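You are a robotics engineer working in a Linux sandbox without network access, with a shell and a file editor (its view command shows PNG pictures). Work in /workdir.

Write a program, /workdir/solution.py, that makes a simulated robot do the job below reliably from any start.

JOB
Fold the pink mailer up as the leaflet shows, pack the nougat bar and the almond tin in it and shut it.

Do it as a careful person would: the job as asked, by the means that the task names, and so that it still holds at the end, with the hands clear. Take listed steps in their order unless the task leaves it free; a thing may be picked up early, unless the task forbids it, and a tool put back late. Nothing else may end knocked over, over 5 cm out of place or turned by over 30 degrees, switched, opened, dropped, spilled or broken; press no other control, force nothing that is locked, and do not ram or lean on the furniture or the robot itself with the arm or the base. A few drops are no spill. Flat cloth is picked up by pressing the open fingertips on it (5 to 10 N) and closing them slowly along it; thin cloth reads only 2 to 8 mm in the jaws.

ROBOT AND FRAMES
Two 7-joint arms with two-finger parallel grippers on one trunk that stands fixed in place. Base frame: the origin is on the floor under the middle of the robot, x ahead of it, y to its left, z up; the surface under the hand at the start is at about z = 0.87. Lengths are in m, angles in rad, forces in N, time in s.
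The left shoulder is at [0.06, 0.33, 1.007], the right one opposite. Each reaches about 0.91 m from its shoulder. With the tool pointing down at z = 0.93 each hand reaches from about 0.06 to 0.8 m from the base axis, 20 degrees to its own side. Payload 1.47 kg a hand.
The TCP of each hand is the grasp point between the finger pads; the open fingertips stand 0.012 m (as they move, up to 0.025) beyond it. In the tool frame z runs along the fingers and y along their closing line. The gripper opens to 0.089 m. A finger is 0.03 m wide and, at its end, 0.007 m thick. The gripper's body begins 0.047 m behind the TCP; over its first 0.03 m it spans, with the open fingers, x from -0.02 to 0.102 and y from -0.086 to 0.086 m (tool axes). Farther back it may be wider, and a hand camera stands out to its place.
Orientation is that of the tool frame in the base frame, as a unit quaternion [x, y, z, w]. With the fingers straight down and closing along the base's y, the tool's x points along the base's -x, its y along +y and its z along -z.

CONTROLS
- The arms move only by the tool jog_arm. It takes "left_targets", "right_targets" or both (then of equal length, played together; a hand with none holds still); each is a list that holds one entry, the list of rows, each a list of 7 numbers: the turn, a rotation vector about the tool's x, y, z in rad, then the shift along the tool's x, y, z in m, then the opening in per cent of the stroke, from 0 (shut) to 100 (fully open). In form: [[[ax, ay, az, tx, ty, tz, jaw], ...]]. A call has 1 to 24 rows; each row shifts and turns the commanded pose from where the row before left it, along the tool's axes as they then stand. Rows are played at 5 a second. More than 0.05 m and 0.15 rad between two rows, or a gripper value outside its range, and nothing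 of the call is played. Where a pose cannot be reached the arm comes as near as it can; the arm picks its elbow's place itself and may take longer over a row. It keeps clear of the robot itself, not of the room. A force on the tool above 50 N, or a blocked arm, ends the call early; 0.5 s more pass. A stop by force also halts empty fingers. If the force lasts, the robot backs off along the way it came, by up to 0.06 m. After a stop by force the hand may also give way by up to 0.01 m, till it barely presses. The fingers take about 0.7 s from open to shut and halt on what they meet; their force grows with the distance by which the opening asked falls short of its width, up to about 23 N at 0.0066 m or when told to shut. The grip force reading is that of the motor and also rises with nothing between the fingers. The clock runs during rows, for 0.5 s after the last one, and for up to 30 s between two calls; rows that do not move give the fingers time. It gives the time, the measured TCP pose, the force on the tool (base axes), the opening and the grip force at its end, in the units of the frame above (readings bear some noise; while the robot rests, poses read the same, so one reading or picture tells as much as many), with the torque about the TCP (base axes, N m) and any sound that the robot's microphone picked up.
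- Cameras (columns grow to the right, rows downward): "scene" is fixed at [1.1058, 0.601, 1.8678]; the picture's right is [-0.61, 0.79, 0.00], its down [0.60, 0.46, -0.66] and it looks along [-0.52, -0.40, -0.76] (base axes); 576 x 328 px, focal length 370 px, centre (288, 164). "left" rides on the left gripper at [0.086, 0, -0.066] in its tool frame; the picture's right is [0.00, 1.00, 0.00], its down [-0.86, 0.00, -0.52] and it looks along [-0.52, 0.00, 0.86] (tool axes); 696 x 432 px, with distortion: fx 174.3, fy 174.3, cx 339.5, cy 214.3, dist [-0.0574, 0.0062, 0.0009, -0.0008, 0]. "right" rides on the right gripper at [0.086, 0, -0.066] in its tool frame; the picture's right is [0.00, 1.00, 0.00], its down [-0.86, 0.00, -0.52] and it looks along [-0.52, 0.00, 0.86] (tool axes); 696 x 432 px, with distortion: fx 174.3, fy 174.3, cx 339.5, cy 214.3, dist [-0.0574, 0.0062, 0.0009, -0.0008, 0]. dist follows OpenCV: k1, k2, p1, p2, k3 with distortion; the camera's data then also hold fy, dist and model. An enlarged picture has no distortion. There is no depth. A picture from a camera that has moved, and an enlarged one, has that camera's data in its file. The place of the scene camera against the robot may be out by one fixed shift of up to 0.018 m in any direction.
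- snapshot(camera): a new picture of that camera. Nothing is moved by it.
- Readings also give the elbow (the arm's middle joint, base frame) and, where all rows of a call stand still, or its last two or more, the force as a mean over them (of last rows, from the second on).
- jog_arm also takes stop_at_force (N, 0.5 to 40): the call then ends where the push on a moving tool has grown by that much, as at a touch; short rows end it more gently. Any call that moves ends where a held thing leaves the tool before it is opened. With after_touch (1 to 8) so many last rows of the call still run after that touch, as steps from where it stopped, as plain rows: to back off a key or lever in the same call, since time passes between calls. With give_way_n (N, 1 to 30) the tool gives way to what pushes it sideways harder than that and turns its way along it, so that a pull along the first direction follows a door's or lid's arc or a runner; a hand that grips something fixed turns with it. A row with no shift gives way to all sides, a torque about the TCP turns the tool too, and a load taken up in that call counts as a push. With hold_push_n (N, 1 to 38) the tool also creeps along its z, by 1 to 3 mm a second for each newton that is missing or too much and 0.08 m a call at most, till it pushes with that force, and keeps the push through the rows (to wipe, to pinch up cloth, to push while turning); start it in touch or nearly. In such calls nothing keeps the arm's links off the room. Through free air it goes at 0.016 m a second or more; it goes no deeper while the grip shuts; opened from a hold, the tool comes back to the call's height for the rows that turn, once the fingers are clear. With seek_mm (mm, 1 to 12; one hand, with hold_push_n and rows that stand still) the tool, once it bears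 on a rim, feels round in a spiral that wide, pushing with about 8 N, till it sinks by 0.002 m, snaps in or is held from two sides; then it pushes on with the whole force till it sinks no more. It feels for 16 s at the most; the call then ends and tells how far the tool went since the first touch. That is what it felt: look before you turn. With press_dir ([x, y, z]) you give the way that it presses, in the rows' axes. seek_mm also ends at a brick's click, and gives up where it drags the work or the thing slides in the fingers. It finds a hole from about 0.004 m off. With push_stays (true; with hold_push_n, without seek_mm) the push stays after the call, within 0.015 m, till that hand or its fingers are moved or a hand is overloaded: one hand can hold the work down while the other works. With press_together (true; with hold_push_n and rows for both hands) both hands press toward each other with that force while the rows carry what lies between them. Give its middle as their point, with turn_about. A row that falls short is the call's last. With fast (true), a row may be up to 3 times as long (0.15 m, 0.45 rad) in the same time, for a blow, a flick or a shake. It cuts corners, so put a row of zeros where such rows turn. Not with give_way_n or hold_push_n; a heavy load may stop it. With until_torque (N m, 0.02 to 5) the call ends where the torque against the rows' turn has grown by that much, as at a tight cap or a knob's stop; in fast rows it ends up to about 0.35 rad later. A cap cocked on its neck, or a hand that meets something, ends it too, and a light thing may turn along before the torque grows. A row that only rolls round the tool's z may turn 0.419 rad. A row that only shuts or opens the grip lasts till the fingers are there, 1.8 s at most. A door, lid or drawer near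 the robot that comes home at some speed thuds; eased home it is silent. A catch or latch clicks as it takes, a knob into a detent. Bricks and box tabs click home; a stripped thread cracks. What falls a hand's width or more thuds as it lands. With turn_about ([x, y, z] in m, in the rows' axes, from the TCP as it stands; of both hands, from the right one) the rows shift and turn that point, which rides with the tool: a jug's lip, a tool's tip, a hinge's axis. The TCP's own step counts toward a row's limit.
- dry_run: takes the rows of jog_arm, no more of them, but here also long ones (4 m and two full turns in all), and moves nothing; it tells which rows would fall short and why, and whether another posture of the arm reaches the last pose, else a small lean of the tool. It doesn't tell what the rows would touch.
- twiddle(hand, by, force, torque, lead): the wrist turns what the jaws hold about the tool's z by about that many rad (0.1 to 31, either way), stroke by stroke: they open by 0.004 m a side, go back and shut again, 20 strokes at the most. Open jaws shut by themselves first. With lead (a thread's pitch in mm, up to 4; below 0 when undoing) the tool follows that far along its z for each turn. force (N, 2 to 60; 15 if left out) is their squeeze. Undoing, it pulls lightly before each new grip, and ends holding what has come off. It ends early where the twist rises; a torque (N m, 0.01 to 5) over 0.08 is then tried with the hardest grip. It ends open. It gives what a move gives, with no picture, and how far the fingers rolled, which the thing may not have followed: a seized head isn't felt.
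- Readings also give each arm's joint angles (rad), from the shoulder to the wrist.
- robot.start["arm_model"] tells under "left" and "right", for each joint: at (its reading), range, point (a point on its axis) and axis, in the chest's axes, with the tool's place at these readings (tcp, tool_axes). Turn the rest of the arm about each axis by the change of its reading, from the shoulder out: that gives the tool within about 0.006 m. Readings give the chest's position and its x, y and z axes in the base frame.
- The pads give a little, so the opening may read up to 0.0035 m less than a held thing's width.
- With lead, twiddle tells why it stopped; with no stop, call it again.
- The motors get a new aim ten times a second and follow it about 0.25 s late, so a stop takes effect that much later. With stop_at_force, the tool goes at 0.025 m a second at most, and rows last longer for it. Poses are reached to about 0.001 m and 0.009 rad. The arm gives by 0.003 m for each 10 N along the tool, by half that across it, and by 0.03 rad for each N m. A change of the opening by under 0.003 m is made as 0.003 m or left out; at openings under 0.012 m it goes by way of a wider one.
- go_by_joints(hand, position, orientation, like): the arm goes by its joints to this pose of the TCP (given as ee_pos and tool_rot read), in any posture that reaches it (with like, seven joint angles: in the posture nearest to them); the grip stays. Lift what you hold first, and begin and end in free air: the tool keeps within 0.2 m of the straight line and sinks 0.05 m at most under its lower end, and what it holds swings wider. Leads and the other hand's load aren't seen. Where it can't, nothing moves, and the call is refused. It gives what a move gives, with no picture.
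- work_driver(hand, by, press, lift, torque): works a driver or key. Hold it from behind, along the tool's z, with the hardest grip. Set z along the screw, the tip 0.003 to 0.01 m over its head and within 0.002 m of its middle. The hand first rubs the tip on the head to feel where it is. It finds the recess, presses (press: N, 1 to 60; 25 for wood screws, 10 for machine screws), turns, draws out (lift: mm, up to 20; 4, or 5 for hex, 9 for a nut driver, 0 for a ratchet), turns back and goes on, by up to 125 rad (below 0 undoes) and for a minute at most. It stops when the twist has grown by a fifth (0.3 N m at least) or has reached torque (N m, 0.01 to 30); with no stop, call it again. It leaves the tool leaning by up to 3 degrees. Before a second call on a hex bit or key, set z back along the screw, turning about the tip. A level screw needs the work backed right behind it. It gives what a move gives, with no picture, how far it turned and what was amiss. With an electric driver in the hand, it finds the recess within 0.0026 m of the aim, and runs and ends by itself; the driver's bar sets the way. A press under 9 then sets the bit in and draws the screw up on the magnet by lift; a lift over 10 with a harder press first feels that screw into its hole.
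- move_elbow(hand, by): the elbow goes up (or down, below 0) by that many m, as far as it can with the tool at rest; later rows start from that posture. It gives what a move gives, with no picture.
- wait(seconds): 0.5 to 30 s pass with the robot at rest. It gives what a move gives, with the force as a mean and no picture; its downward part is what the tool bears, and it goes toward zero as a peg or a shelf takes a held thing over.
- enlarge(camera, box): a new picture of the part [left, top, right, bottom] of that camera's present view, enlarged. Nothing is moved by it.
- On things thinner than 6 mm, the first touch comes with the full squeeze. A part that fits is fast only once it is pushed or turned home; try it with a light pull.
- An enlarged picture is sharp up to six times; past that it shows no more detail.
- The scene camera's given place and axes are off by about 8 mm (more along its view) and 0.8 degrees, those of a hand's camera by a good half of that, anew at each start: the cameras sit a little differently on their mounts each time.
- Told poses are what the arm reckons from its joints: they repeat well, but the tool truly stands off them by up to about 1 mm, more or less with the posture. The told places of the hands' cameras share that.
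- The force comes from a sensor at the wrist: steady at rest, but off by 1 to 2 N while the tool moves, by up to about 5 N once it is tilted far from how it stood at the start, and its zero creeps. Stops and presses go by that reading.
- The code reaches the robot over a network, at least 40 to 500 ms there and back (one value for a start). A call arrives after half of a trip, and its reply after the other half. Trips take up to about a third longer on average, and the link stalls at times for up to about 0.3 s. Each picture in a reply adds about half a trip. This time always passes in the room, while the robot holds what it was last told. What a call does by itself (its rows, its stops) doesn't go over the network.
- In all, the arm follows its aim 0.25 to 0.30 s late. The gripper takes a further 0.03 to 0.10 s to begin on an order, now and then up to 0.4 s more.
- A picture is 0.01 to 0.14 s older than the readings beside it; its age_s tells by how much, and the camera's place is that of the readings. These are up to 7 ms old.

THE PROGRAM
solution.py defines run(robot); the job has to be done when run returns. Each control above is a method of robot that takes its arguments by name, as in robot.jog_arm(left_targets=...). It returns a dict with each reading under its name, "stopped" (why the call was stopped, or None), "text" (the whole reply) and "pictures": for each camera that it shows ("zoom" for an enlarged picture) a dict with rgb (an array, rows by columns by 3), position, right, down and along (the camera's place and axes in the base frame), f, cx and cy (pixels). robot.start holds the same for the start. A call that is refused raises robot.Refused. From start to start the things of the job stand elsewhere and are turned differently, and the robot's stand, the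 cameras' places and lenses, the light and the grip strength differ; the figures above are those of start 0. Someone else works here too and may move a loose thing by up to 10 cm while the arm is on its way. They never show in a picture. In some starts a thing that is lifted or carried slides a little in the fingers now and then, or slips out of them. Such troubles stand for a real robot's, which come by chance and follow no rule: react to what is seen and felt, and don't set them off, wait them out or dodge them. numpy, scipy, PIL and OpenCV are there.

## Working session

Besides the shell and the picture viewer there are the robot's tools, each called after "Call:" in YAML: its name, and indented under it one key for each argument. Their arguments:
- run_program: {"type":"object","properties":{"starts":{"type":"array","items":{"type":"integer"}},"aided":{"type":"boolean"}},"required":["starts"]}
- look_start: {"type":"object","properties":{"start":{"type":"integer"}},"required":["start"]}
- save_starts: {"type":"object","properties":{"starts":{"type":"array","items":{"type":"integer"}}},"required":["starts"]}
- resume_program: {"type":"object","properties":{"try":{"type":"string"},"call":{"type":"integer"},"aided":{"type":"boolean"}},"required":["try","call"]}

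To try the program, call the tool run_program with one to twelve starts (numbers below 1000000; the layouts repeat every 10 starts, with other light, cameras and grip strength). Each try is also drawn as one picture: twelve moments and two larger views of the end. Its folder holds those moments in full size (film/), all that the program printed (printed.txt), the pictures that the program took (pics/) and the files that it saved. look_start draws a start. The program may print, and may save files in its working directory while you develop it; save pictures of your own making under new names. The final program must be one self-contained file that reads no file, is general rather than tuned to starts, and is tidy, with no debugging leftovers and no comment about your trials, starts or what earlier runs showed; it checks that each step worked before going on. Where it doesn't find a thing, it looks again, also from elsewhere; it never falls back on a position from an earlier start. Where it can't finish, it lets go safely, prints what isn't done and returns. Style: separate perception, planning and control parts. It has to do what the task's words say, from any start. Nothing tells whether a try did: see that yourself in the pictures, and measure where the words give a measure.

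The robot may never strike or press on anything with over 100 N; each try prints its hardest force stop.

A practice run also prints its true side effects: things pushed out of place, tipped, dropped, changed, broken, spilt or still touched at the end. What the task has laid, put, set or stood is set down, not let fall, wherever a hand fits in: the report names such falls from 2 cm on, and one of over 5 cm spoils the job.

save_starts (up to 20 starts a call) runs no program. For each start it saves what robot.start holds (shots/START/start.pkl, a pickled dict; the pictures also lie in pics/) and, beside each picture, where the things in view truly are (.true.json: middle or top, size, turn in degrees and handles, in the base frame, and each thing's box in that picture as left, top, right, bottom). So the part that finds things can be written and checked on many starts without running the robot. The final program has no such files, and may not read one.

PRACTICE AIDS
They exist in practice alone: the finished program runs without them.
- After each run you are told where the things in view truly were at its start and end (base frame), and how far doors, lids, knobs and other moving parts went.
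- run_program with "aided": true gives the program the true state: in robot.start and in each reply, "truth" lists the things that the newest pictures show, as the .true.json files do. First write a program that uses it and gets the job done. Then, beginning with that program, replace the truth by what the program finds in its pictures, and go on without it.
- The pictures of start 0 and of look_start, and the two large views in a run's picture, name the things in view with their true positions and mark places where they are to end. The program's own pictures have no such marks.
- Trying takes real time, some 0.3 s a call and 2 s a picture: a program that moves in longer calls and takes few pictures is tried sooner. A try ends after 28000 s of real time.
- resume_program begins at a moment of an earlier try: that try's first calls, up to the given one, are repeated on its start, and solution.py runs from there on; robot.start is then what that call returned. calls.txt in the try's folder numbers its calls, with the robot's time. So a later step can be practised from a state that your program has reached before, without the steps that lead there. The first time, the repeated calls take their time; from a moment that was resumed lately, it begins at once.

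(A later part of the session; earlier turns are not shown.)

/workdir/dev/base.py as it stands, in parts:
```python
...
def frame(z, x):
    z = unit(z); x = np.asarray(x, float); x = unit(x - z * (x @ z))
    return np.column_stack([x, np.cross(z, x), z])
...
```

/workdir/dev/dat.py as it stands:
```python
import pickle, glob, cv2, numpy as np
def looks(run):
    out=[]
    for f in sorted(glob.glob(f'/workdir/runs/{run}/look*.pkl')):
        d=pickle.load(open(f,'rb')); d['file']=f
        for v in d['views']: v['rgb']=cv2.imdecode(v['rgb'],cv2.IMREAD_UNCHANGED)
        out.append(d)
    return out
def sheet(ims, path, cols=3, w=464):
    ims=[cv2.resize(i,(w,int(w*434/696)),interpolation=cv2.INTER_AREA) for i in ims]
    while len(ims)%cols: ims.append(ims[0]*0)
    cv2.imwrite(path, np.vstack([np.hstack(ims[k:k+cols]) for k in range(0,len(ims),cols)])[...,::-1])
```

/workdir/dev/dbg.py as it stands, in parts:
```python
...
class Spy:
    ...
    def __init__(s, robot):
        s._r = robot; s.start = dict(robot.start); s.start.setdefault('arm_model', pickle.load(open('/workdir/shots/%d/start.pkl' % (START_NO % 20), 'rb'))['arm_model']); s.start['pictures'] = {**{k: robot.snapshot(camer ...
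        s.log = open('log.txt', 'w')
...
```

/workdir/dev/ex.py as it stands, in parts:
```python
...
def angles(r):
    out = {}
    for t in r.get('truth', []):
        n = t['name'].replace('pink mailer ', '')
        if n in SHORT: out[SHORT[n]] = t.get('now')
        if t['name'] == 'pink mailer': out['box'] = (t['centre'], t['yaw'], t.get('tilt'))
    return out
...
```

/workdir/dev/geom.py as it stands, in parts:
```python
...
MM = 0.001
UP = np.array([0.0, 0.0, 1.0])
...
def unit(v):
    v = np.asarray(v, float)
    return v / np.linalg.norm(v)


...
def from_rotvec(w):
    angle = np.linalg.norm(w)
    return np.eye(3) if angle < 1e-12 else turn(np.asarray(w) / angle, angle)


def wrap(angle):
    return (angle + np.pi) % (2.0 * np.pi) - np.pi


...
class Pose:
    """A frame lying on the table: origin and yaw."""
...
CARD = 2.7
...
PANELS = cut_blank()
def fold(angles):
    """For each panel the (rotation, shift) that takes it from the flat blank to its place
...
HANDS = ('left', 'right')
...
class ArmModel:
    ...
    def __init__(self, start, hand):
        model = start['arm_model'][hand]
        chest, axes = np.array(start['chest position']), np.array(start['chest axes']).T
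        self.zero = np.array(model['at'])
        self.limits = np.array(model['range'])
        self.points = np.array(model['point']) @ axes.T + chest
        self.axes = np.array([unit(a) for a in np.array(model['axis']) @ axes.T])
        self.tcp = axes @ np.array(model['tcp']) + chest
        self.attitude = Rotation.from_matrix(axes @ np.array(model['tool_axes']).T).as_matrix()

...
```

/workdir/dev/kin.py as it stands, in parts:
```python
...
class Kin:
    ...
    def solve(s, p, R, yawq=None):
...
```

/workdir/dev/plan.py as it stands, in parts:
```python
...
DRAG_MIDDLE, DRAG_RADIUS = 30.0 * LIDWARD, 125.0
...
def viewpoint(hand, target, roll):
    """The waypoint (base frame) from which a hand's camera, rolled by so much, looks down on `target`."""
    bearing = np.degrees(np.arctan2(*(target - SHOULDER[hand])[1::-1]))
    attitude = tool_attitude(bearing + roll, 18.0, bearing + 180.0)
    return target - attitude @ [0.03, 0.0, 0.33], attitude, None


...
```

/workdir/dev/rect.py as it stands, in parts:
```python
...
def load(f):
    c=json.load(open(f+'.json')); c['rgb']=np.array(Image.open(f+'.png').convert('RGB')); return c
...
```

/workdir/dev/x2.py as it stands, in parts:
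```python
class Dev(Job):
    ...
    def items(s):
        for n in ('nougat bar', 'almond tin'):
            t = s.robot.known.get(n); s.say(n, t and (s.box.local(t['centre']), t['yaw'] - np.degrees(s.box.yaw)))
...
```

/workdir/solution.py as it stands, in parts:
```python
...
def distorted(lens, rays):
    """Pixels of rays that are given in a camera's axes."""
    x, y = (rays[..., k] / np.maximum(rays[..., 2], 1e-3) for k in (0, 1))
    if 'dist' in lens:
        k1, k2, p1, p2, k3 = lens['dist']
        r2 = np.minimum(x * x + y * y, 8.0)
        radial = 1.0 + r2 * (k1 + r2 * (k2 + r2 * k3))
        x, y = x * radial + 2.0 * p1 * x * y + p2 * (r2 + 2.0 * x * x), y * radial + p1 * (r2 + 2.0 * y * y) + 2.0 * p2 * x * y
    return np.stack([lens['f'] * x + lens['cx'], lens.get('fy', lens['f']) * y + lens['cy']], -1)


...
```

View /tmp/a.png

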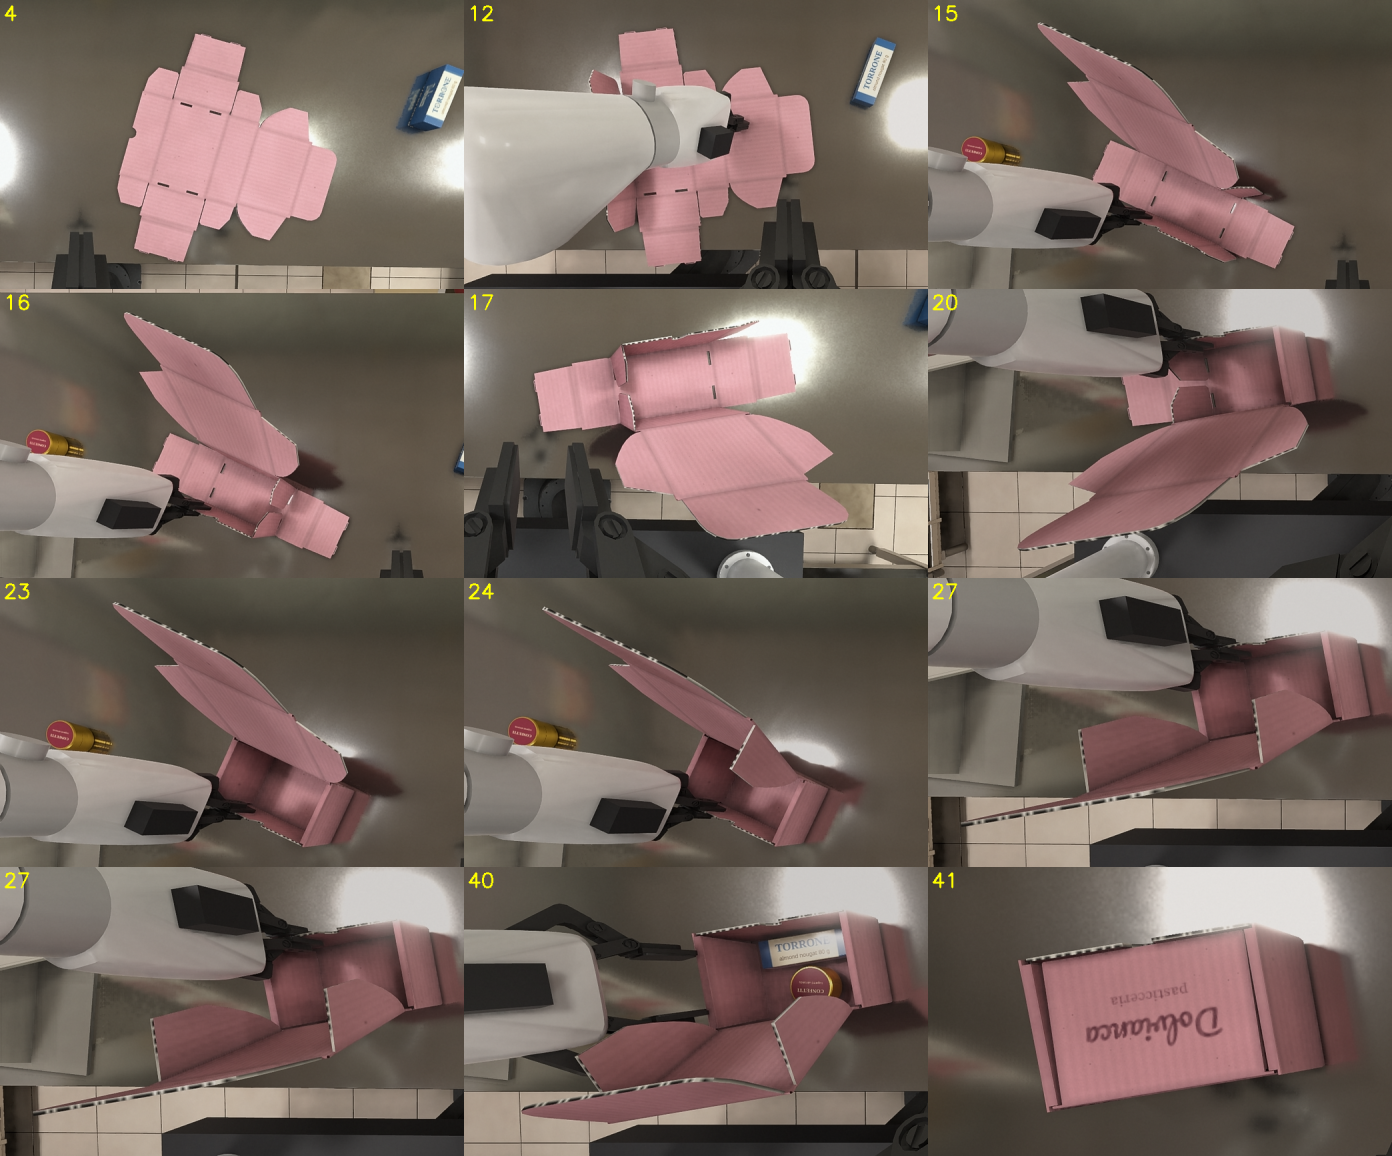

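```bash
cd /workdir/dev; python3 - <<'E'
import pickle, numpy as np, cv2
np.set_printoptions(precision=2,suppress=True,linewidth=200)
from dat import *
def M(rgb):
    l=np.log(cv2.GaussianBlur(rgb.astype(np.float32),(0,0),1)+12); return l[...,0]+l[...,2]-2*l[...,1]
for i in range(20):
    s=pickle.load(open(f'../shots/{i}/start.pkl','rb')); o=[]
    for c in ('left','right','scene'):
        rgb=s['pictures'][c]['rgb']; m=M(rgb); md=np.median(m); p=m>md+.2
        o+=[md,np.median(m[p]) if p.any() else 0, np.median(rgb[p][:,0]) if p.any() else 0]
    print(i,np.array(o))
L=looks('040_start4'); ims=[]
for i,k in [(4,0),(12,0),(16,0),(20,0),(23,0),(27,0)]:
    v=L[i]['views'][0]['rgb']; m=M(v); ims.append(np.repeat(np.clip((m+.2)*300,0,255).astype(np.uint8)[...,None],3,2))
sheet(ims,'/tmp/a.png')
E
```

```text
0 [ -0.03   0.25 233.    -0.03   0.29 226.    -0.02   0.31 225.  ]
1 [ -0.     0.31 244.    -0.01   0.3  251.    -0.04   0.27 231.  ]
2 [  0.04   0.31 252.     0.05   0.33 241.     0.07   0.38 231.  ]
3 [  0.     0.22 255.     0.02   0.26 254.    -0.01   0.3  234.  ]
4 [ -0.09   0.23 183.    -0.02   0.31 212.    -0.     0.32 221.  ]
5 [  0.04   0.33 241.    -0.01   0.28 243.     0.01   0.34 224.  ]
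6 [  0.03   0.32 254.     0.07   0.3  215.     0.02   0.33 253.  ]
7 [ -0.02   0.27 217.     0.02   0.3  228.     0.03   0.35 250.  ]
8 [ -0.01   0.31 206.    -0.     0.32 244.    -0.01   0.32 219.  ]
9 [ -0.     0.31 237.     0.02   0.34 226.    -0.03   0.29 205.  ]
10 [ -0.01   0.3  238.    -0.     0.25 255.     0.01   0.31 252.  ]
11 [ -0.     0.32 233.    -0.02   0.25 254.    -0.01   0.3  235.  ]
12 [  0.     0.33 190.     0.01   0.34 234.     0.02   0.35 216.  ]
13 [ -0.01   0.32 219.     0.01   0.32 232.     0.03   0.35 211.  ]
14 [ -0.     0.25 255.     0.02   0.3  247.    -0.01   0.32 239.  ]
15 [  0.02   0.29 253.     0.02   0.31 247.     0.01   0.34 225.  ]
16 [ -0.02   0.25 255.    -0.03   0.29 235.     0.03   0.35 231.  ]
17 [  0.02   0.27 255.    -0.03   0.25 222.     0.01   0.29 250.  ]
18 [ -0.     0.21 254.     0.01   0.23 253.    -0.02   0.22 247.  ]
19 [  0.04   0.34 222.    -0.     0.29 239.    -0.03   0.26 252.  ]
```

View /tmp/a.png

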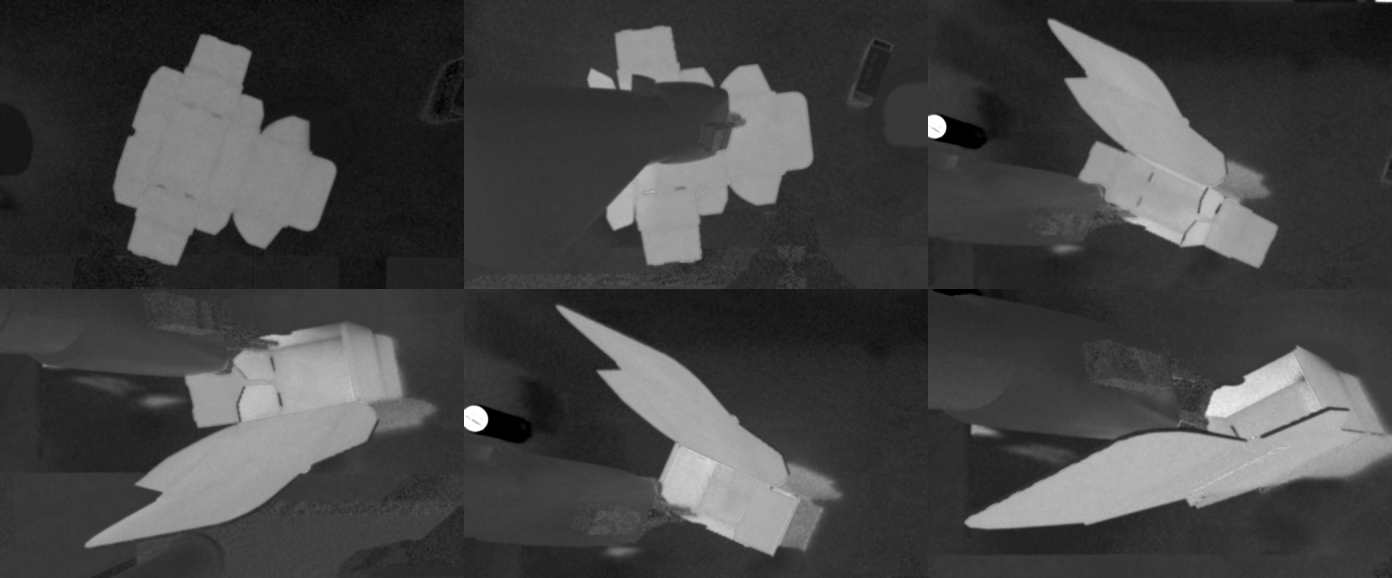

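```bash
cd /workdir/dev; cat > see.py <<'E'


# ----------------------------------------------------------------------------------------
# Perception: pictures
# ----------------------------------------------------------------------------------------

GRIPPER_BALLS = ((0.0, 0.0, -72.0, 52.0), (0.0, 0.0, -120.0, 62.0), (0.0, 0.0, -180.0, 60.0), (0.0, 0.0, -240.0, 60.0))
CAMERA_BALL = (72.0, 0.0, -72.0, 42.0)


def axes_of(picture):
    return Rotation.from_matrix(np.column_stack([picture[key] for key in ('right', 'down', 'along')])).as_matrix()


def distorted(lens, rays):
    """Pixels of rays that are given in a camera's axes."""
    x, y = (rays[..., k] / np.maximum(rays[..., 2], 1e-3) for k in (0, 1))
    if 'dist' in lens:
        k1, k2, p1, p2, k3 = lens['dist']
        r2 = np.minimum(x * x + y * y, 8.0)
        radial = 1.0 + r2 * (k1 + r2 * (k2 + r2 * k3))
        x, y = x * radial + 2.0 * p1 * x * y + p2 * (r2 + 2.0 * x * x), y * radial + p1 * (r2 + 2.0 * y * y) + 2.0 * p2 * x * y
    return np.stack([lens['f'] * x + lens['cx'], lens.get('fy', lens['f']) * y + lens['cy']], -1) - 0.5


def hand_balls(position, attitude, opening, whole):
    """Balls (x, y, z, radius) that cover a gripper; unless `whole`, what its own camera sees of it."""
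    balls = [(0.0, side * (opening / 2.0 + out), along, radius) for side in (-1.0, 1.0)
             for out, along, radius in ((4.0, 10.0, 17.0), (8.0, -12.0, 21.0), (14.0, -38.0, 25.0))]
    balls = np.array(balls + (list(GRIPPER_BALLS) + [CAMERA_BALL] if whole else [GRIPPER_BALLS[0]])) * MM
    return np.c_[position + balls[:, :3] @ attitude.T, balls[:, 3]]


def sample(image, pixels):
    flat = np.asarray(pixels, np.float32).reshape(-1, 2)
    rows = -(-len(flat) // 1024)
    padded = np.resize(flat, (rows, 1024, 2))
    values = cv2.remap(image, padded, None, cv2.INTER_LINEAR, borderMode=cv2.BORDER_REPLICATE)
    return values.reshape(rows * 1024, -1)[:len(flat)].reshape(np.shape(pixels)[:-1] + image.shape[2:])


class View:
    """A picture, the place of its camera, and the parts of the robot that may be in the way."""

    def __init__(self, picture, camera, tool, balls):
        self.picture, self.camera, self.tool, self.balls = picture, camera, tool, balls
        self.told = np.array(picture['position']), axes_of(picture)
        self.rgb = np.asarray(picture['rgb'], np.float32)
        red, green, blue = cv2.split(cv2.GaussianBlur(self.rgb, (0, 0), 0.9))
        self.chroma = red + blue - 2.0 * green
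        self.pink = np.clip((np.log((red + 12.0) * (blue + 12.0) / (green + 12.0) ** 2) - 0.08) / 0.12, 0.0, 1.0)
        self.correct(np.zeros(6))

    def correct(self, error):
        """Allows for the camera's error on its mount: a shift (mm) and a turn (degrees) in tool axes."""
        self.position = self.told[0] + self.tool @ error[:3] * MM
        self.axes = from_rotvec(self.tool @ np.radians(error[3:])) @ self.told[1]

    def project(self, points):
        return distorted(self.picture, (points - self.position) @ self.axes)

    def shows(self, points):
        """Which points lie in the picture and are not behind the robot."""
        pixels = self.project(points)
        inside = np.all((pixels > 3.0) & (pixels < np.array(self.rgb.shape[1::-1]) - 4.0), -1)
        rays, centres = points - self.position, self.balls[:, :3] - self.position
        part = np.clip(rays @ centres.T / np.sum(rays ** 2, -1)[..., None], 0.0, 1.0)
        misses = np.linalg.norm(part[..., None] * rays[..., None, :] - centres, axis=-1) > self.balls[:, 3]
        return inside & misses.all(-1) & (rays @ self.axes[:, 2] > 0.02)


# ----------------------------------------------------------------------------------------
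# Perception: the mailer, by fitting the edges of its panels to the pictures
# ----------------------------------------------------------------------------------------

NAMES = list(PANELS)
Shape = namedtuple('Shape', 'box angles')


def panel_samples():
    """Points along the panels' outlines with their outward directions and, on a crease, the panel
    that turns about it; points on the panels' faces; and each panel as half planes."""
    edges, faces, planes = [], [], np.zeros((len(NAMES), 16, 3))
    for index, (name, panel) in enumerate(PANELS.items()):
        corners = panel.outline
        for first, last in zip(corners, np.roll(corners, -1, 0)):
            length = np.linalg.norm(last - first)
            out = np.array([last[1] - first[1], first[0] - last[0]]) / length
            out *= np.sign(out @ (first - corners.mean(0)))
            for part in (np.arange(int(length / 9.0)) + 0.5) / max(int(length / 9.0), 1):
                point = first + (last - first) * part
                creases = [k for k, (other, piece) in enumerate(PANELS.items()) if piece.parent and name in (other, piece.parent)
                           and abs((point - piece.pivot[:2]) @ piece.out[:2]) < 0.1]
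                edges.append((index, *point, *out, creases[0] if creases else -1))
        hull = cv2.convexHull(corners.astype(np.float32))[:, 0].astype(float)
        for k, (first, last) in enumerate(zip(hull, np.roll(hull, -1, 0))):
            out = unit([last[1] - first[1], first[0] - last[0]])
            out *= np.sign(out @ (first - hull.mean(0)))
            planes[index, k] = *out, -out @ first
        low, high = corners.min(0) + 5.0, corners.max(0) - 5.0
        grid = [np.linspace(a, b, 1 + int(abs(b - a) / 16.0)) for a, b in zip(low, high)]
        faces += [(index, x, y) for x in grid[0] for y in grid[1] if np.all(planes[index, :len(hull)] @ (x, y, 1.0) < -3.0)]
    return np.array(edges), np.array(faces), planes


EDGES, FACES, HALF_PLANES = panel_samples()


def frames(shape):
    """Rotation and shift (mm) from each panel's flat place to the base frame."""
    rots, shifts = (np.array(column) for column in zip(*fold(shape.angles).values()))
    return shape.box.axes @ rots, shifts @ shape.box.axes.T + shape.box.origin / MM


def in_space(placing, panels, points):
    return (np.einsum('nij,nj->ni', placing[0][panels], points) + placing[1][panels]) * MM


def outline_points(shape):
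    return in_space(frames(shape), EDGES[:, 0].astype(int), np.c_[EDGES[:, 1:3], np.zeros(len(EDGES))])


def in_sight(view, placing, samples):
    """Of these samples, those that the view shows: their rows, and their flat points on the face that is seen."""
    rots, shifts = placing
    panels = samples[:, 0].astype(int)
    eyes = np.einsum('pji,pj->pi', rots, view.position / MM - shifts) - CARD / 2.0 * UP
    flat = np.c_[samples[:, 1:3], CARD * (eyes[panels, 2] > 0.0)]
    points = in_space(placing, panels, flat)
    distances = np.linalg.norm(points - view.position, axis=1) / MM
    local = np.einsum('pji,npj->npi', rots, points[:, None] / MM - shifts) - CARD / 2.0 * UP
    part = eyes[:, 2] / (eyes[:, 2] - local[..., 2] + 1e-9)
    hits = eyes[:, :2] + part[..., None] * (local[..., :2] - eyes[:, :2])
    within = (np.einsum('npi,pki->npk', hits, HALF_PLANES[..., :2]) + HALF_PLANES[..., 2]).max(-1) < 1.0
    hidden = within & (part > 0.0) & (part < 1.0 - 4.0 / distances[:, None]) & (panels[:, None] != np.arange(len(NAMES)))
    rows = np.flatnonzero(~hidden.any(1) & (np.abs(eyes[panels, 2]) > 0.1 * distances) & view.shows(points))
    return rows, flat[rows]


class Outline:
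    """The edges of a shape that one view shows. A crease is an edge only from outside, and when it is bent."""

    def __init__(self, view, shape):
        placing = frames(shape)
        rows, flat = in_sight(view, placing, EDGES)
        creases = EDGES[rows, 5].astype(int)
        bends = np.array([shape.angles.get(name, 0.0) for name in NAMES])[creases]
        sharp = (creases < 0) | (np.where(flat[:, 2] > 0.0, -bends, bends) > 25.0)
        rows, self.flat = rows[sharp], flat[sharp]
        self.view, self.panels, self.out = view, EDGES[rows, 0].astype(int), np.c_[EDGES[rows, 3:5], np.zeros(len(rows))]
        self.pixels = self.project(placing)
        tangents = self.project(placing, np.cross(UP, self.out)) - self.pixels
        self.lengths = np.linalg.norm(tangents, axis=1)
        self.tangents = tangents / self.lengths[:, None]
        normals = self.tangents[:, ::-1] * [1.0, -1.0]
        self.normals = normals * np.sign(np.sum(normals * (self.project(placing, self.out) - self.pixels), 1))[:, None]
        self.scales = view.picture['f'] * MM / np.linalg.norm(in_space(placing, self.panels, self.flat) - view.position, axis=1)

    def project(self, placing, offset=0.0):
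        return self.view.project(in_space(placing, self.panels, self.flat + offset))

    def match(self, slack):
        """For each edge point, how far (mm) outward the picture has an edge, and how clear (0 to 1)
        that is; edges count the less, the further they lie beyond `slack` mm."""
        if not len(self.pixels):
            return np.zeros(0), np.zeros(0)
        reach = int(np.ceil(2.2 * slack * self.scales.max())) + 3
        across = np.arange(-reach, reach + 1.0)
        lines = self.pixels[:, None] + across[:, None] * self.normals[:, None]
        chroma = np.mean([sample(self.view.chroma, lines + along * self.tangents[:, None]) for along in (-2.0, 0.0, 2.0)], 0)
        drop = (chroma[:, :-2] - chroma[:, 2:]) / (np.maximum(chroma[:, :-2], chroma[:, 2:]).clip(0.0) + 20.0)
        strength = np.maximum(drop, -0.5 * drop) * sample(self.view.pink, lines[:, :-2] - self.normals[:, None])
        before, peak, after = strength[:, :-2], strength[:, 1:-1], strength[:, 2:]
        offsets = (across[2:-2] + 0.5 * (after - before) / np.maximum(2.0 * peak - before - after, 1e-6)) / self.scales[:, None]
        clarity = np.where((peak >= before) & (peak > after), peak ** 2 / (peak ** 2 + 0.12 ** 2), 0.0)
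        clarity = clarity * np.exp(-0.5 * np.minimum(offsets / slack, 9.0) ** 2)
        best = np.arange(len(clarity)), clarity.argmax(1)
        return offsets[best], clarity[best]


def agreement(views, shape, slack):
    """How well a shape fits: edges that are there count for it, missing edges and faces against it.
    Also gives the share of its edges that are there."""
    score, found, length = 0.0, 0.0, 1e-6
    for view in views:
        outline = Outline(view, shape)
        weights, (_, clarity) = outline.lengths / outline.scales, outline.match(slack)
        placing = frames(shape)
        rows, flat = in_sight(view, placing, FACES)
        faces = sample(view.pink, view.project(in_space(placing, FACES[rows, 0].astype(int), flat))) if len(rows) else np.zeros(0)
        score += weights @ (clarity - 0.3) - 0.7 * np.sum(1.0 - faces)
        found, length = found + weights @ clarity, length + weights.sum()
    return score, found / length


def changed(shape, creases, change):
    """A shape shifted (mm), turned and with these creases bent further (degrees)."""
    box = Pose(*(shape.box.origin + [change[0] * MM, change[1] * MM, 0.0]), shape.box.yaw + np.radians(change[2]))
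    return Shape(box, {**shape.angles, **{name: shape.angles.get(name, 0.0) + more for name, more in zip(creases, change[3:])}})


def edge_equations(view, shape, creases, slack):
    """An outline, the offsets of the picture's edges from it, their weights, and how the offsets go with the shape."""
    outline = Outline(view, shape)
    offsets, clarity = outline.match(slack)
    moves = [outline.project(frames(changed(shape, creases, 0.1 * step))) for step in np.eye(3 + len(creases))]
    return outline, offsets, clarity ** 2 * outline.lengths / outline.scales, edge_slopes(outline, moves)


def edge_slopes(outline, moves):
    return np.column_stack([np.sum((pixels - outline.pixels) * outline.normals, 1) / outline.scales / 0.1 for pixels in moves])


def refine(views, shape, leeway, slacks=(6.0, 4.0, 2.5, 1.5, 1.5)):
    """Draws a shape onto the edges near it. `leeway` tells how far (degrees) each crease may be off."""
    creases = list(leeway)
    stiffness = np.diag(2.0 / np.array([10.0, 10.0, 4.0, *leeway.values()]) ** 2)
    total = np.zeros(len(stiffness))
    for slack in slacks:
        normal, pull = stiffness * slack, -stiffness @ total * slack
        for view in views:
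            _, offsets, weights, slopes = edge_equations(view, shape, creases, slack)
            normal, pull = normal + slopes.T @ (weights[:, None] * slopes), pull + slopes.T @ (weights * offsets)
        change = np.linalg.solve(normal, pull)
        shape, total = changed(shape, creases, change), total + change
    return shape


def calibrate(views, shape):
    """The place of the flat blank and the error of each hand's camera, from views of many sides."""
    stiffness = np.diag(1.0 / np.array([50.0, 50.0, 10.0] + 2 * ([3.0] * 3 + [0.3] * 3)) ** 2)
    total = np.zeros(15)
    for slack in (8.0, 6.0, 4.0, 2.5, 1.5, 1.2, 1.2):
        normal, pull = stiffness.copy(), -stiffness @ total
        for view in views:
            first = 3 + 6 * HANDS.index(view.camera)
            view.correct(total[first:first + 6])
            outline, offsets, weights, own = edge_equations(view, shape, [], slack)
            moves = []
            for step in np.eye(6):
                view.correct(total[first:first + 6] + 0.1 * step)
                moves.append(outline.project(frames(shape)))
            slopes = np.zeros((len(offsets), 15))
            slopes[:, :3], slopes[:, first:first + 6] = own, edge_slopes(outline, moves)
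            normal, pull = normal + slopes.T @ (weights[:, None] * slopes), pull + slopes.T @ (weights * offsets)
        change = np.linalg.solve(normal, pull)
        shape, total = changed(shape, [], change), total + change
    return shape, dict(zip(HANDS, total[3:].reshape(2, 6)))
E
cat > vt.py <<'E'
"""offline vision tests"""
import sys, time, numpy as np, cv2
exec(open('geom.py').read()); exec(open('see.py').read())
from dat import *
np.set_printoptions(precision=1,suppress=True,linewidth=200)
def abbr(n): return n if ' ' not in n else ''.join(w[0] for w in n.split()).upper()
def mkviews(d, err=None):
    out=[]
    for v in d['views']:
        c=v['camera']
        if c=='scene': out.append(View(v,c,np.eye(3),np.vstack([hand_balls(*d['hands'][h],True) for h in HANDS]))); continue
        if d['tag']=='calibrate':
            tool=None
        else: tool=d['hands'][c][1]
        balls=np.vstack([hand_balls(*d['hands'][h],h!=c) for h in HANDS])
        out.append(View(v,c,tool if tool is not None else np.eye(3),balls))
        if err: out[-1].correct(err[c])
    return out
def draw(view, shape, slack=1.5):
    im=np.ascontiguousarray(view.picture['rgb']).copy(); o=Outline(view,shape); off,cl=o.match(slack)
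    for p,c in zip(o.pixels,cl): cv2.circle(im,tuple(int(x*8) for x in p),16,(0,255,0) if c>.4 else (255,255,0) if c>.15 else (0,80,255),-1,cv2.LINE_AA,3)
    return im
def true(d): return Shape(Pose(*d['true']),dict(d['angles']))
def perr(s,d): t=Pose(*d['true']); return np.r_[t.local(s.box.origin)[:2],np.degrees(wrap(s.box.yaw-t.yaw))]
E
python3 - <<'E'
exec(open('vt.py').read())
L=looks('040_start0'); print(len(EDGES),len(FACES)); ims=[]
for i in (4,12,15,16,17,20,23,27,40):
    d=L[i]; V=mkviews(d); t=time.time(); a=agreement(V[:1],true(d),4.); t=time.time()-t
    s=refine(V[:1],true(d),{k:5. for k in ('front','back','lid','tuck')} if i>8 else {})
    print(i,a,t,agreement(V[:1],s,1.5),perr(s,d))
    ims.append(draw(V[0],s))
sheet(ims,'/tmp/a.png',3,520)
E
```

```text
570 429
4 (np.float64(63.35340250496084), np.float64(0.5610359475736338)) 0.0072062015533447266 (np.float64(92.48410202812677), np.float64(0.6709556164046111)) [-3.1  3.  -0.6]
12 (np.float64(19.032165235200615), np.float64(0.4379560542277701)) 0.006635427474975586 (np.float64(73.69884576584874), np.float64(0.7442901472439699)) [ 3.   5.1 -0.4]
15 (np.float64(20.58811251226573), np.float64(0.4212160130226867)) 0.006677865982055664 (np.float64(84.88424793820471), np.float64(0.6655453344798061)) [ 6.1  2.2 -0.4]
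16 (np.float64(24.89948747395985), np.float64(0.4320510206104199)) 0.00587153434753418 (np.float64(82.59769551519885), np.float64(0.6349761395063778)) [ 5.3  2.2 -0.3]
17 (np.float64(53.31909041270084), np.float64(0.5371074951354733)) 0.006422758102416992 (np.float64(85.35414624524527), np.float64(0.6360455940791999)) [-2.6 -1.7 -0.5]
20 (np.float64(3.567424408863154), np.float64(0.37432780211533523)) 0.00615692138671875 (np.float64(47.68588438911125), np.float64(0.5073156173470382)) [-4.6  3.7 -0.6]
23 (np.float64(-1.504980868864637), np.float64(0.31413677917599964)) 0.00656580924987793 (np.float64(45.33802571857888), np.float64(0.44235168024315247)) [ 5.1  0.  -0.2]
27 (np.float64(-27.337966943362574), np.float64(0.24449625787120985)) 0.006592988967895508 (np.float64(15.375576389928579), np.float64(0.39875267450739693)) [-5.5  2.4 -0.7]
40 (np.float64(0.9015580095290083), np.float64(0.3824035497733451)) 0.007150888442993164 (np.float64(41.732595702956786), np.float64(0.4855327546868382)) [-5.2  2.2 -0. ]
```

View /tmp/a.png

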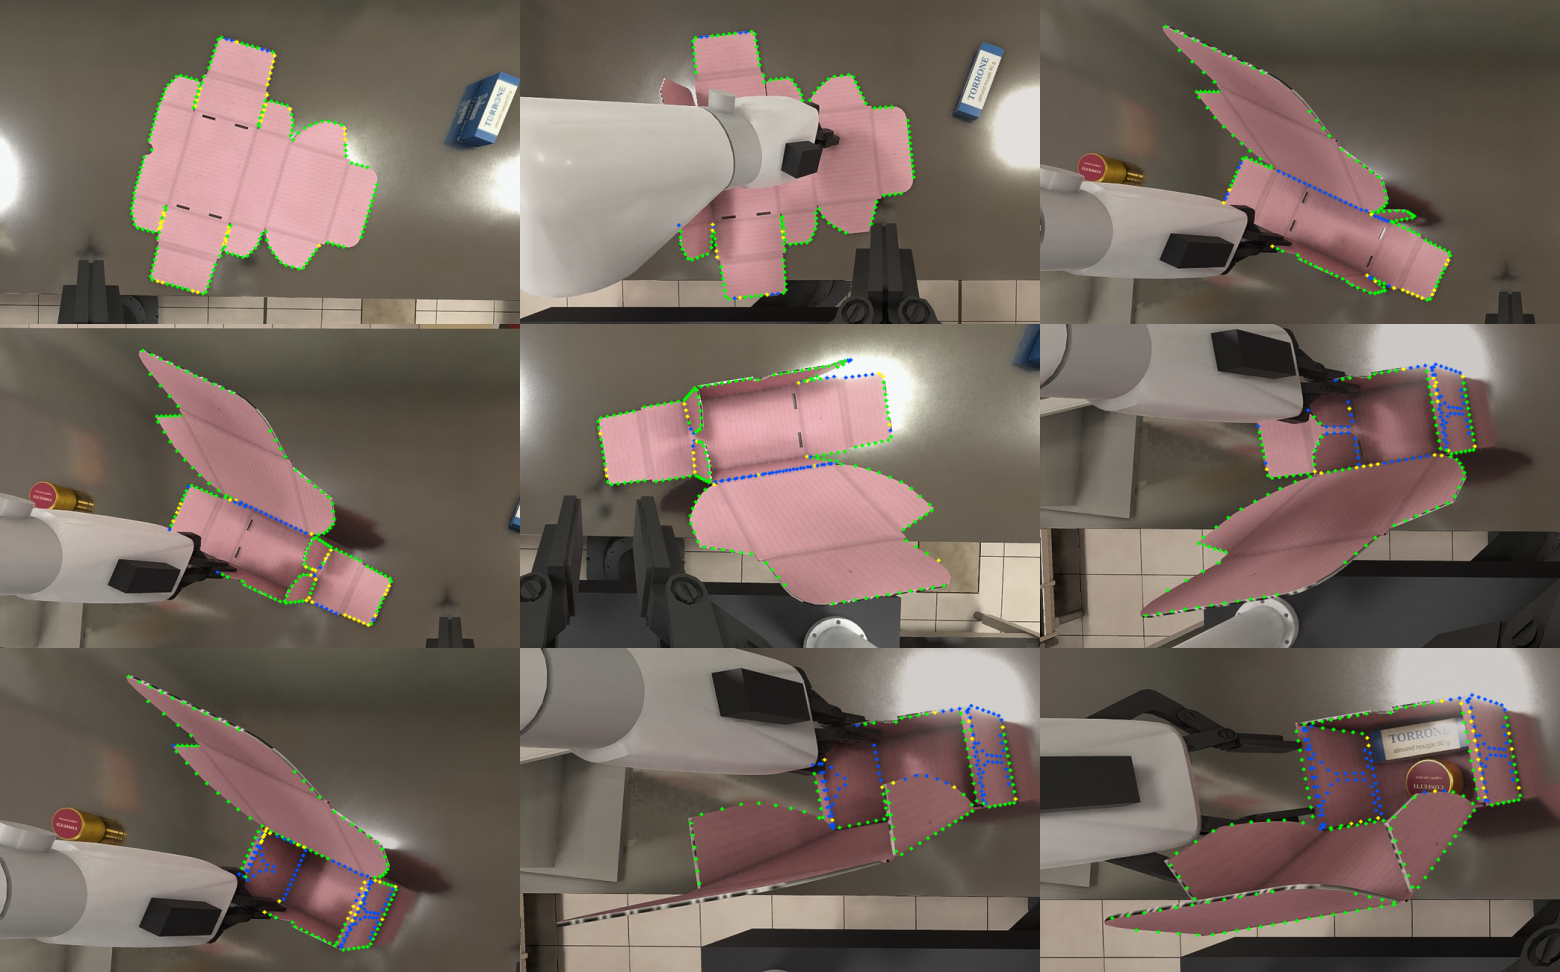

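```bash
cd /workdir/dev; python3 - <<'E'
s=open('see.py').read()
s=s.replace(".max(-1) < 1.0\n",".max(-1) < 0.0\n").replace("1.0 - 4.0 / distances","1.0 - 0.8 / distances").replace("bends, bends) > 25.0","bends, bends) > 50.0")
open('see.py','w').write(s)
s=open('vt.py').read()
s=s.replace("exec(open('see.py').read())","exec(open('see.py').read()); exec(open('plan.py').read())")
s=s.replace("""    for v in d['views']:
        c=v['camera']""","""    for k,v in enumerate(d['views']):
        c=v['camera']""")
s=s.replace("""            tool=None
""","""            p,tool=d['hands'][c][:2] if k%3==0 else viewpoint(c,Pose(*d['prior']).point(DRAG_MIDDLE),(-75.,75.)[k%3-1])[:2]
            o=[h for h in HANDS if h!=c][0]
            out.append(View(v,c,tool,np.vstack([hand_balls(p,tool,0.,False),hand_balls(*d['hands'][o],True)]))); continue
""")
s+='''
RUNS=['040_start0','040_start3','040_start4','040_start8']
def calib(L):
    d=next(d for d in L if d['tag']=='calibrate'); V=mkviews(d); s,err=calibrate(V,Shape(Pose(*d['true']),{}))
    for v in V: v.correct(err[v.camera])
    return d,V,s,err
'''
open('vt.py','w').write(s)
E
python3 - <<'E'
exec(open('vt.py').read())
acc={}
for r in RUNS:
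    L=looks(r); t=time.time(); d,V,s,err=calib(L); print(r,perr(s,d),err,[round(agreement([v],s,1.5)[1],2) for v in V],time.time()-t)
    for v in V:
        o=Outline(v,s); off,cl=o.match(2.5)
        for p,f,a,c in zip(o.panels,o.flat,off,cl):
            if c>.2: acc.setdefault((NAMES[p].replace('right ','').replace('left ',''),round(abs(f[0])),round(f[1])),[]).append(a)
for n in sorted({k[0] for k in acc}):
    print(n,' '.join(f'({k[1]},{k[2]}):{np.median(acc[k]):.1f}' for k in acc if k[0]==n))
sheet([draw(v,s) for v in V],'/tmp/a.png',3,520)
E
```

```text
040_start0 [ 0.2  0.6 -0.2] {'left': array([-1.5, -2.5, -2.6,  0.4, -0.2, -0.4]), 'right': array([ 2.7, -2.4,  2.4,  0.4, -0. , -0.1])} [np.float64(0.58), np.float64(0.65), np.float64(0.7), np.float64(0.64), np.float64(0.69), np.float64(0.72)] 0.3261544704437256
040_start3 [-0.4  0.3 -0.1] {'left': array([-0.8,  0. ,  2.4, -0. , -0. , -0.4]), 'right': array([ 4.7, -5.9, -6.2,  0.2, -0.4, -0.4])} [np.float64(0.47), np.float64(0.53), np.float64(0.6), np.float64(0.58), np.float64(0.61), np.float64(0.49)] 0.3035409450531006
040_start4 [-0.2  1.1 -0. ] {'left': array([ 0.7, -1.3,  5.5, -0.2, -0.2, -0.8]), 'right': array([-0.5, -2.8, -0.5, -0.3, -0. , -0.3])} [np.float64(0.6), np.float64(0.66), np.float64(0.59), np.float64(0.65), np.float64(0.61), np.float64(0.77)] 0.317244291305542
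040_start8 [-0.1  0.2  0.2] {'left': array([-2.8, -0.3,  0.1,  0.3, -0.4, -0. ]), 'right': array([ 6. , -0.3,  1.2,  0.3, -0.3,  0.5])} [np.float64(0.48), np.float64(0.64), np.float64(0.64), np.float64(0.61), np.float64(0.6), np.float64(0.72)] 0.29376935958862305
back ear (90,60):-0.2 (100,60):-0.7 (110,60):-0.7 (119,60):-0.9 (129,60):-1.3 (138,68):0.2 (138,78):0.4 (138,87):0.3 (138,96):0.2 (133,103):0.6 (125,108):0.8 (116,113):0.7 (108,116):0.7 (98,116):0.6 (90,117):0.2
front (80,-119):0.1 (71,-119):0.3 (62,-119):0.2 (53,-119):0.3 (43,-119):0.1 (34,-119):0.2 (25,-119):0.3 (16,-119):0.1 (0,-110):-0.7
front ear (90,-60):-0.1 (100,-60):-0.5 (110,-60):-0.5 (119,-60):-0.5 (129,-60):-0.7 (138,-68):0.1 (138,-78):0.1 (138,-87):0.0 (138,-96):0.0 (133,-103):0.3 (125,-108):0.3 (116,-113):0.1 (108,-116):0.0 (98,-116):-0.0 (90,-117):-0.0
inner (163,-53):1.0 (173,-53):1.0 (184,-52):1.1 (194,-52):0.9 (204,-52):0.8 (214,-51):0.4 (219,-46):-0.2 (219,-37):2.5 (219,-28):2.8 (219,-19):1.3 (219,-9):0.0 (219,0):0.0 (219,9):-0.0 (219,19):1.2 (219,28):3.0 (219,37):2.7 (219,46):-0.1 (214,51):0.7 (204,52):0.9 (194,52):0.9 (184,52):1.1 (173,53):1.2 (163,53):1.1
outer (94,-58):-1.7 (104,-58):-1.6 (115,-58):-1.5 (125,-58):-1.4 (136,-58):0.3 (146,-58):1.2 (146,58):1.4 (136,58):0.3 (125,58):-1.3 (115,58):-1.2 (104,58):-1.3 (94,58):-1.6
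tuck (72,234):0.6 (72,243):0.6 (72,253):0.4 (72,262):0.3 (48,287):-0.4 (38,287):-0.5 (29,287):-0.6 (19,287):-0.5 (10,287):-0.6 (0,287):-0.5
wing (84,123):0.3 (98,129):1.3 (108,137):0.3 (116,145):0.6 (122,154):0.5 (128,163):0.8 (131,174):0.6 (131,186):0.4 (131,197):0.5 (127,205):0.5 (118,208):0.6 (109,211):0.7 (100,214):0.5 (91,217):0.4 (82,220):0.6
```

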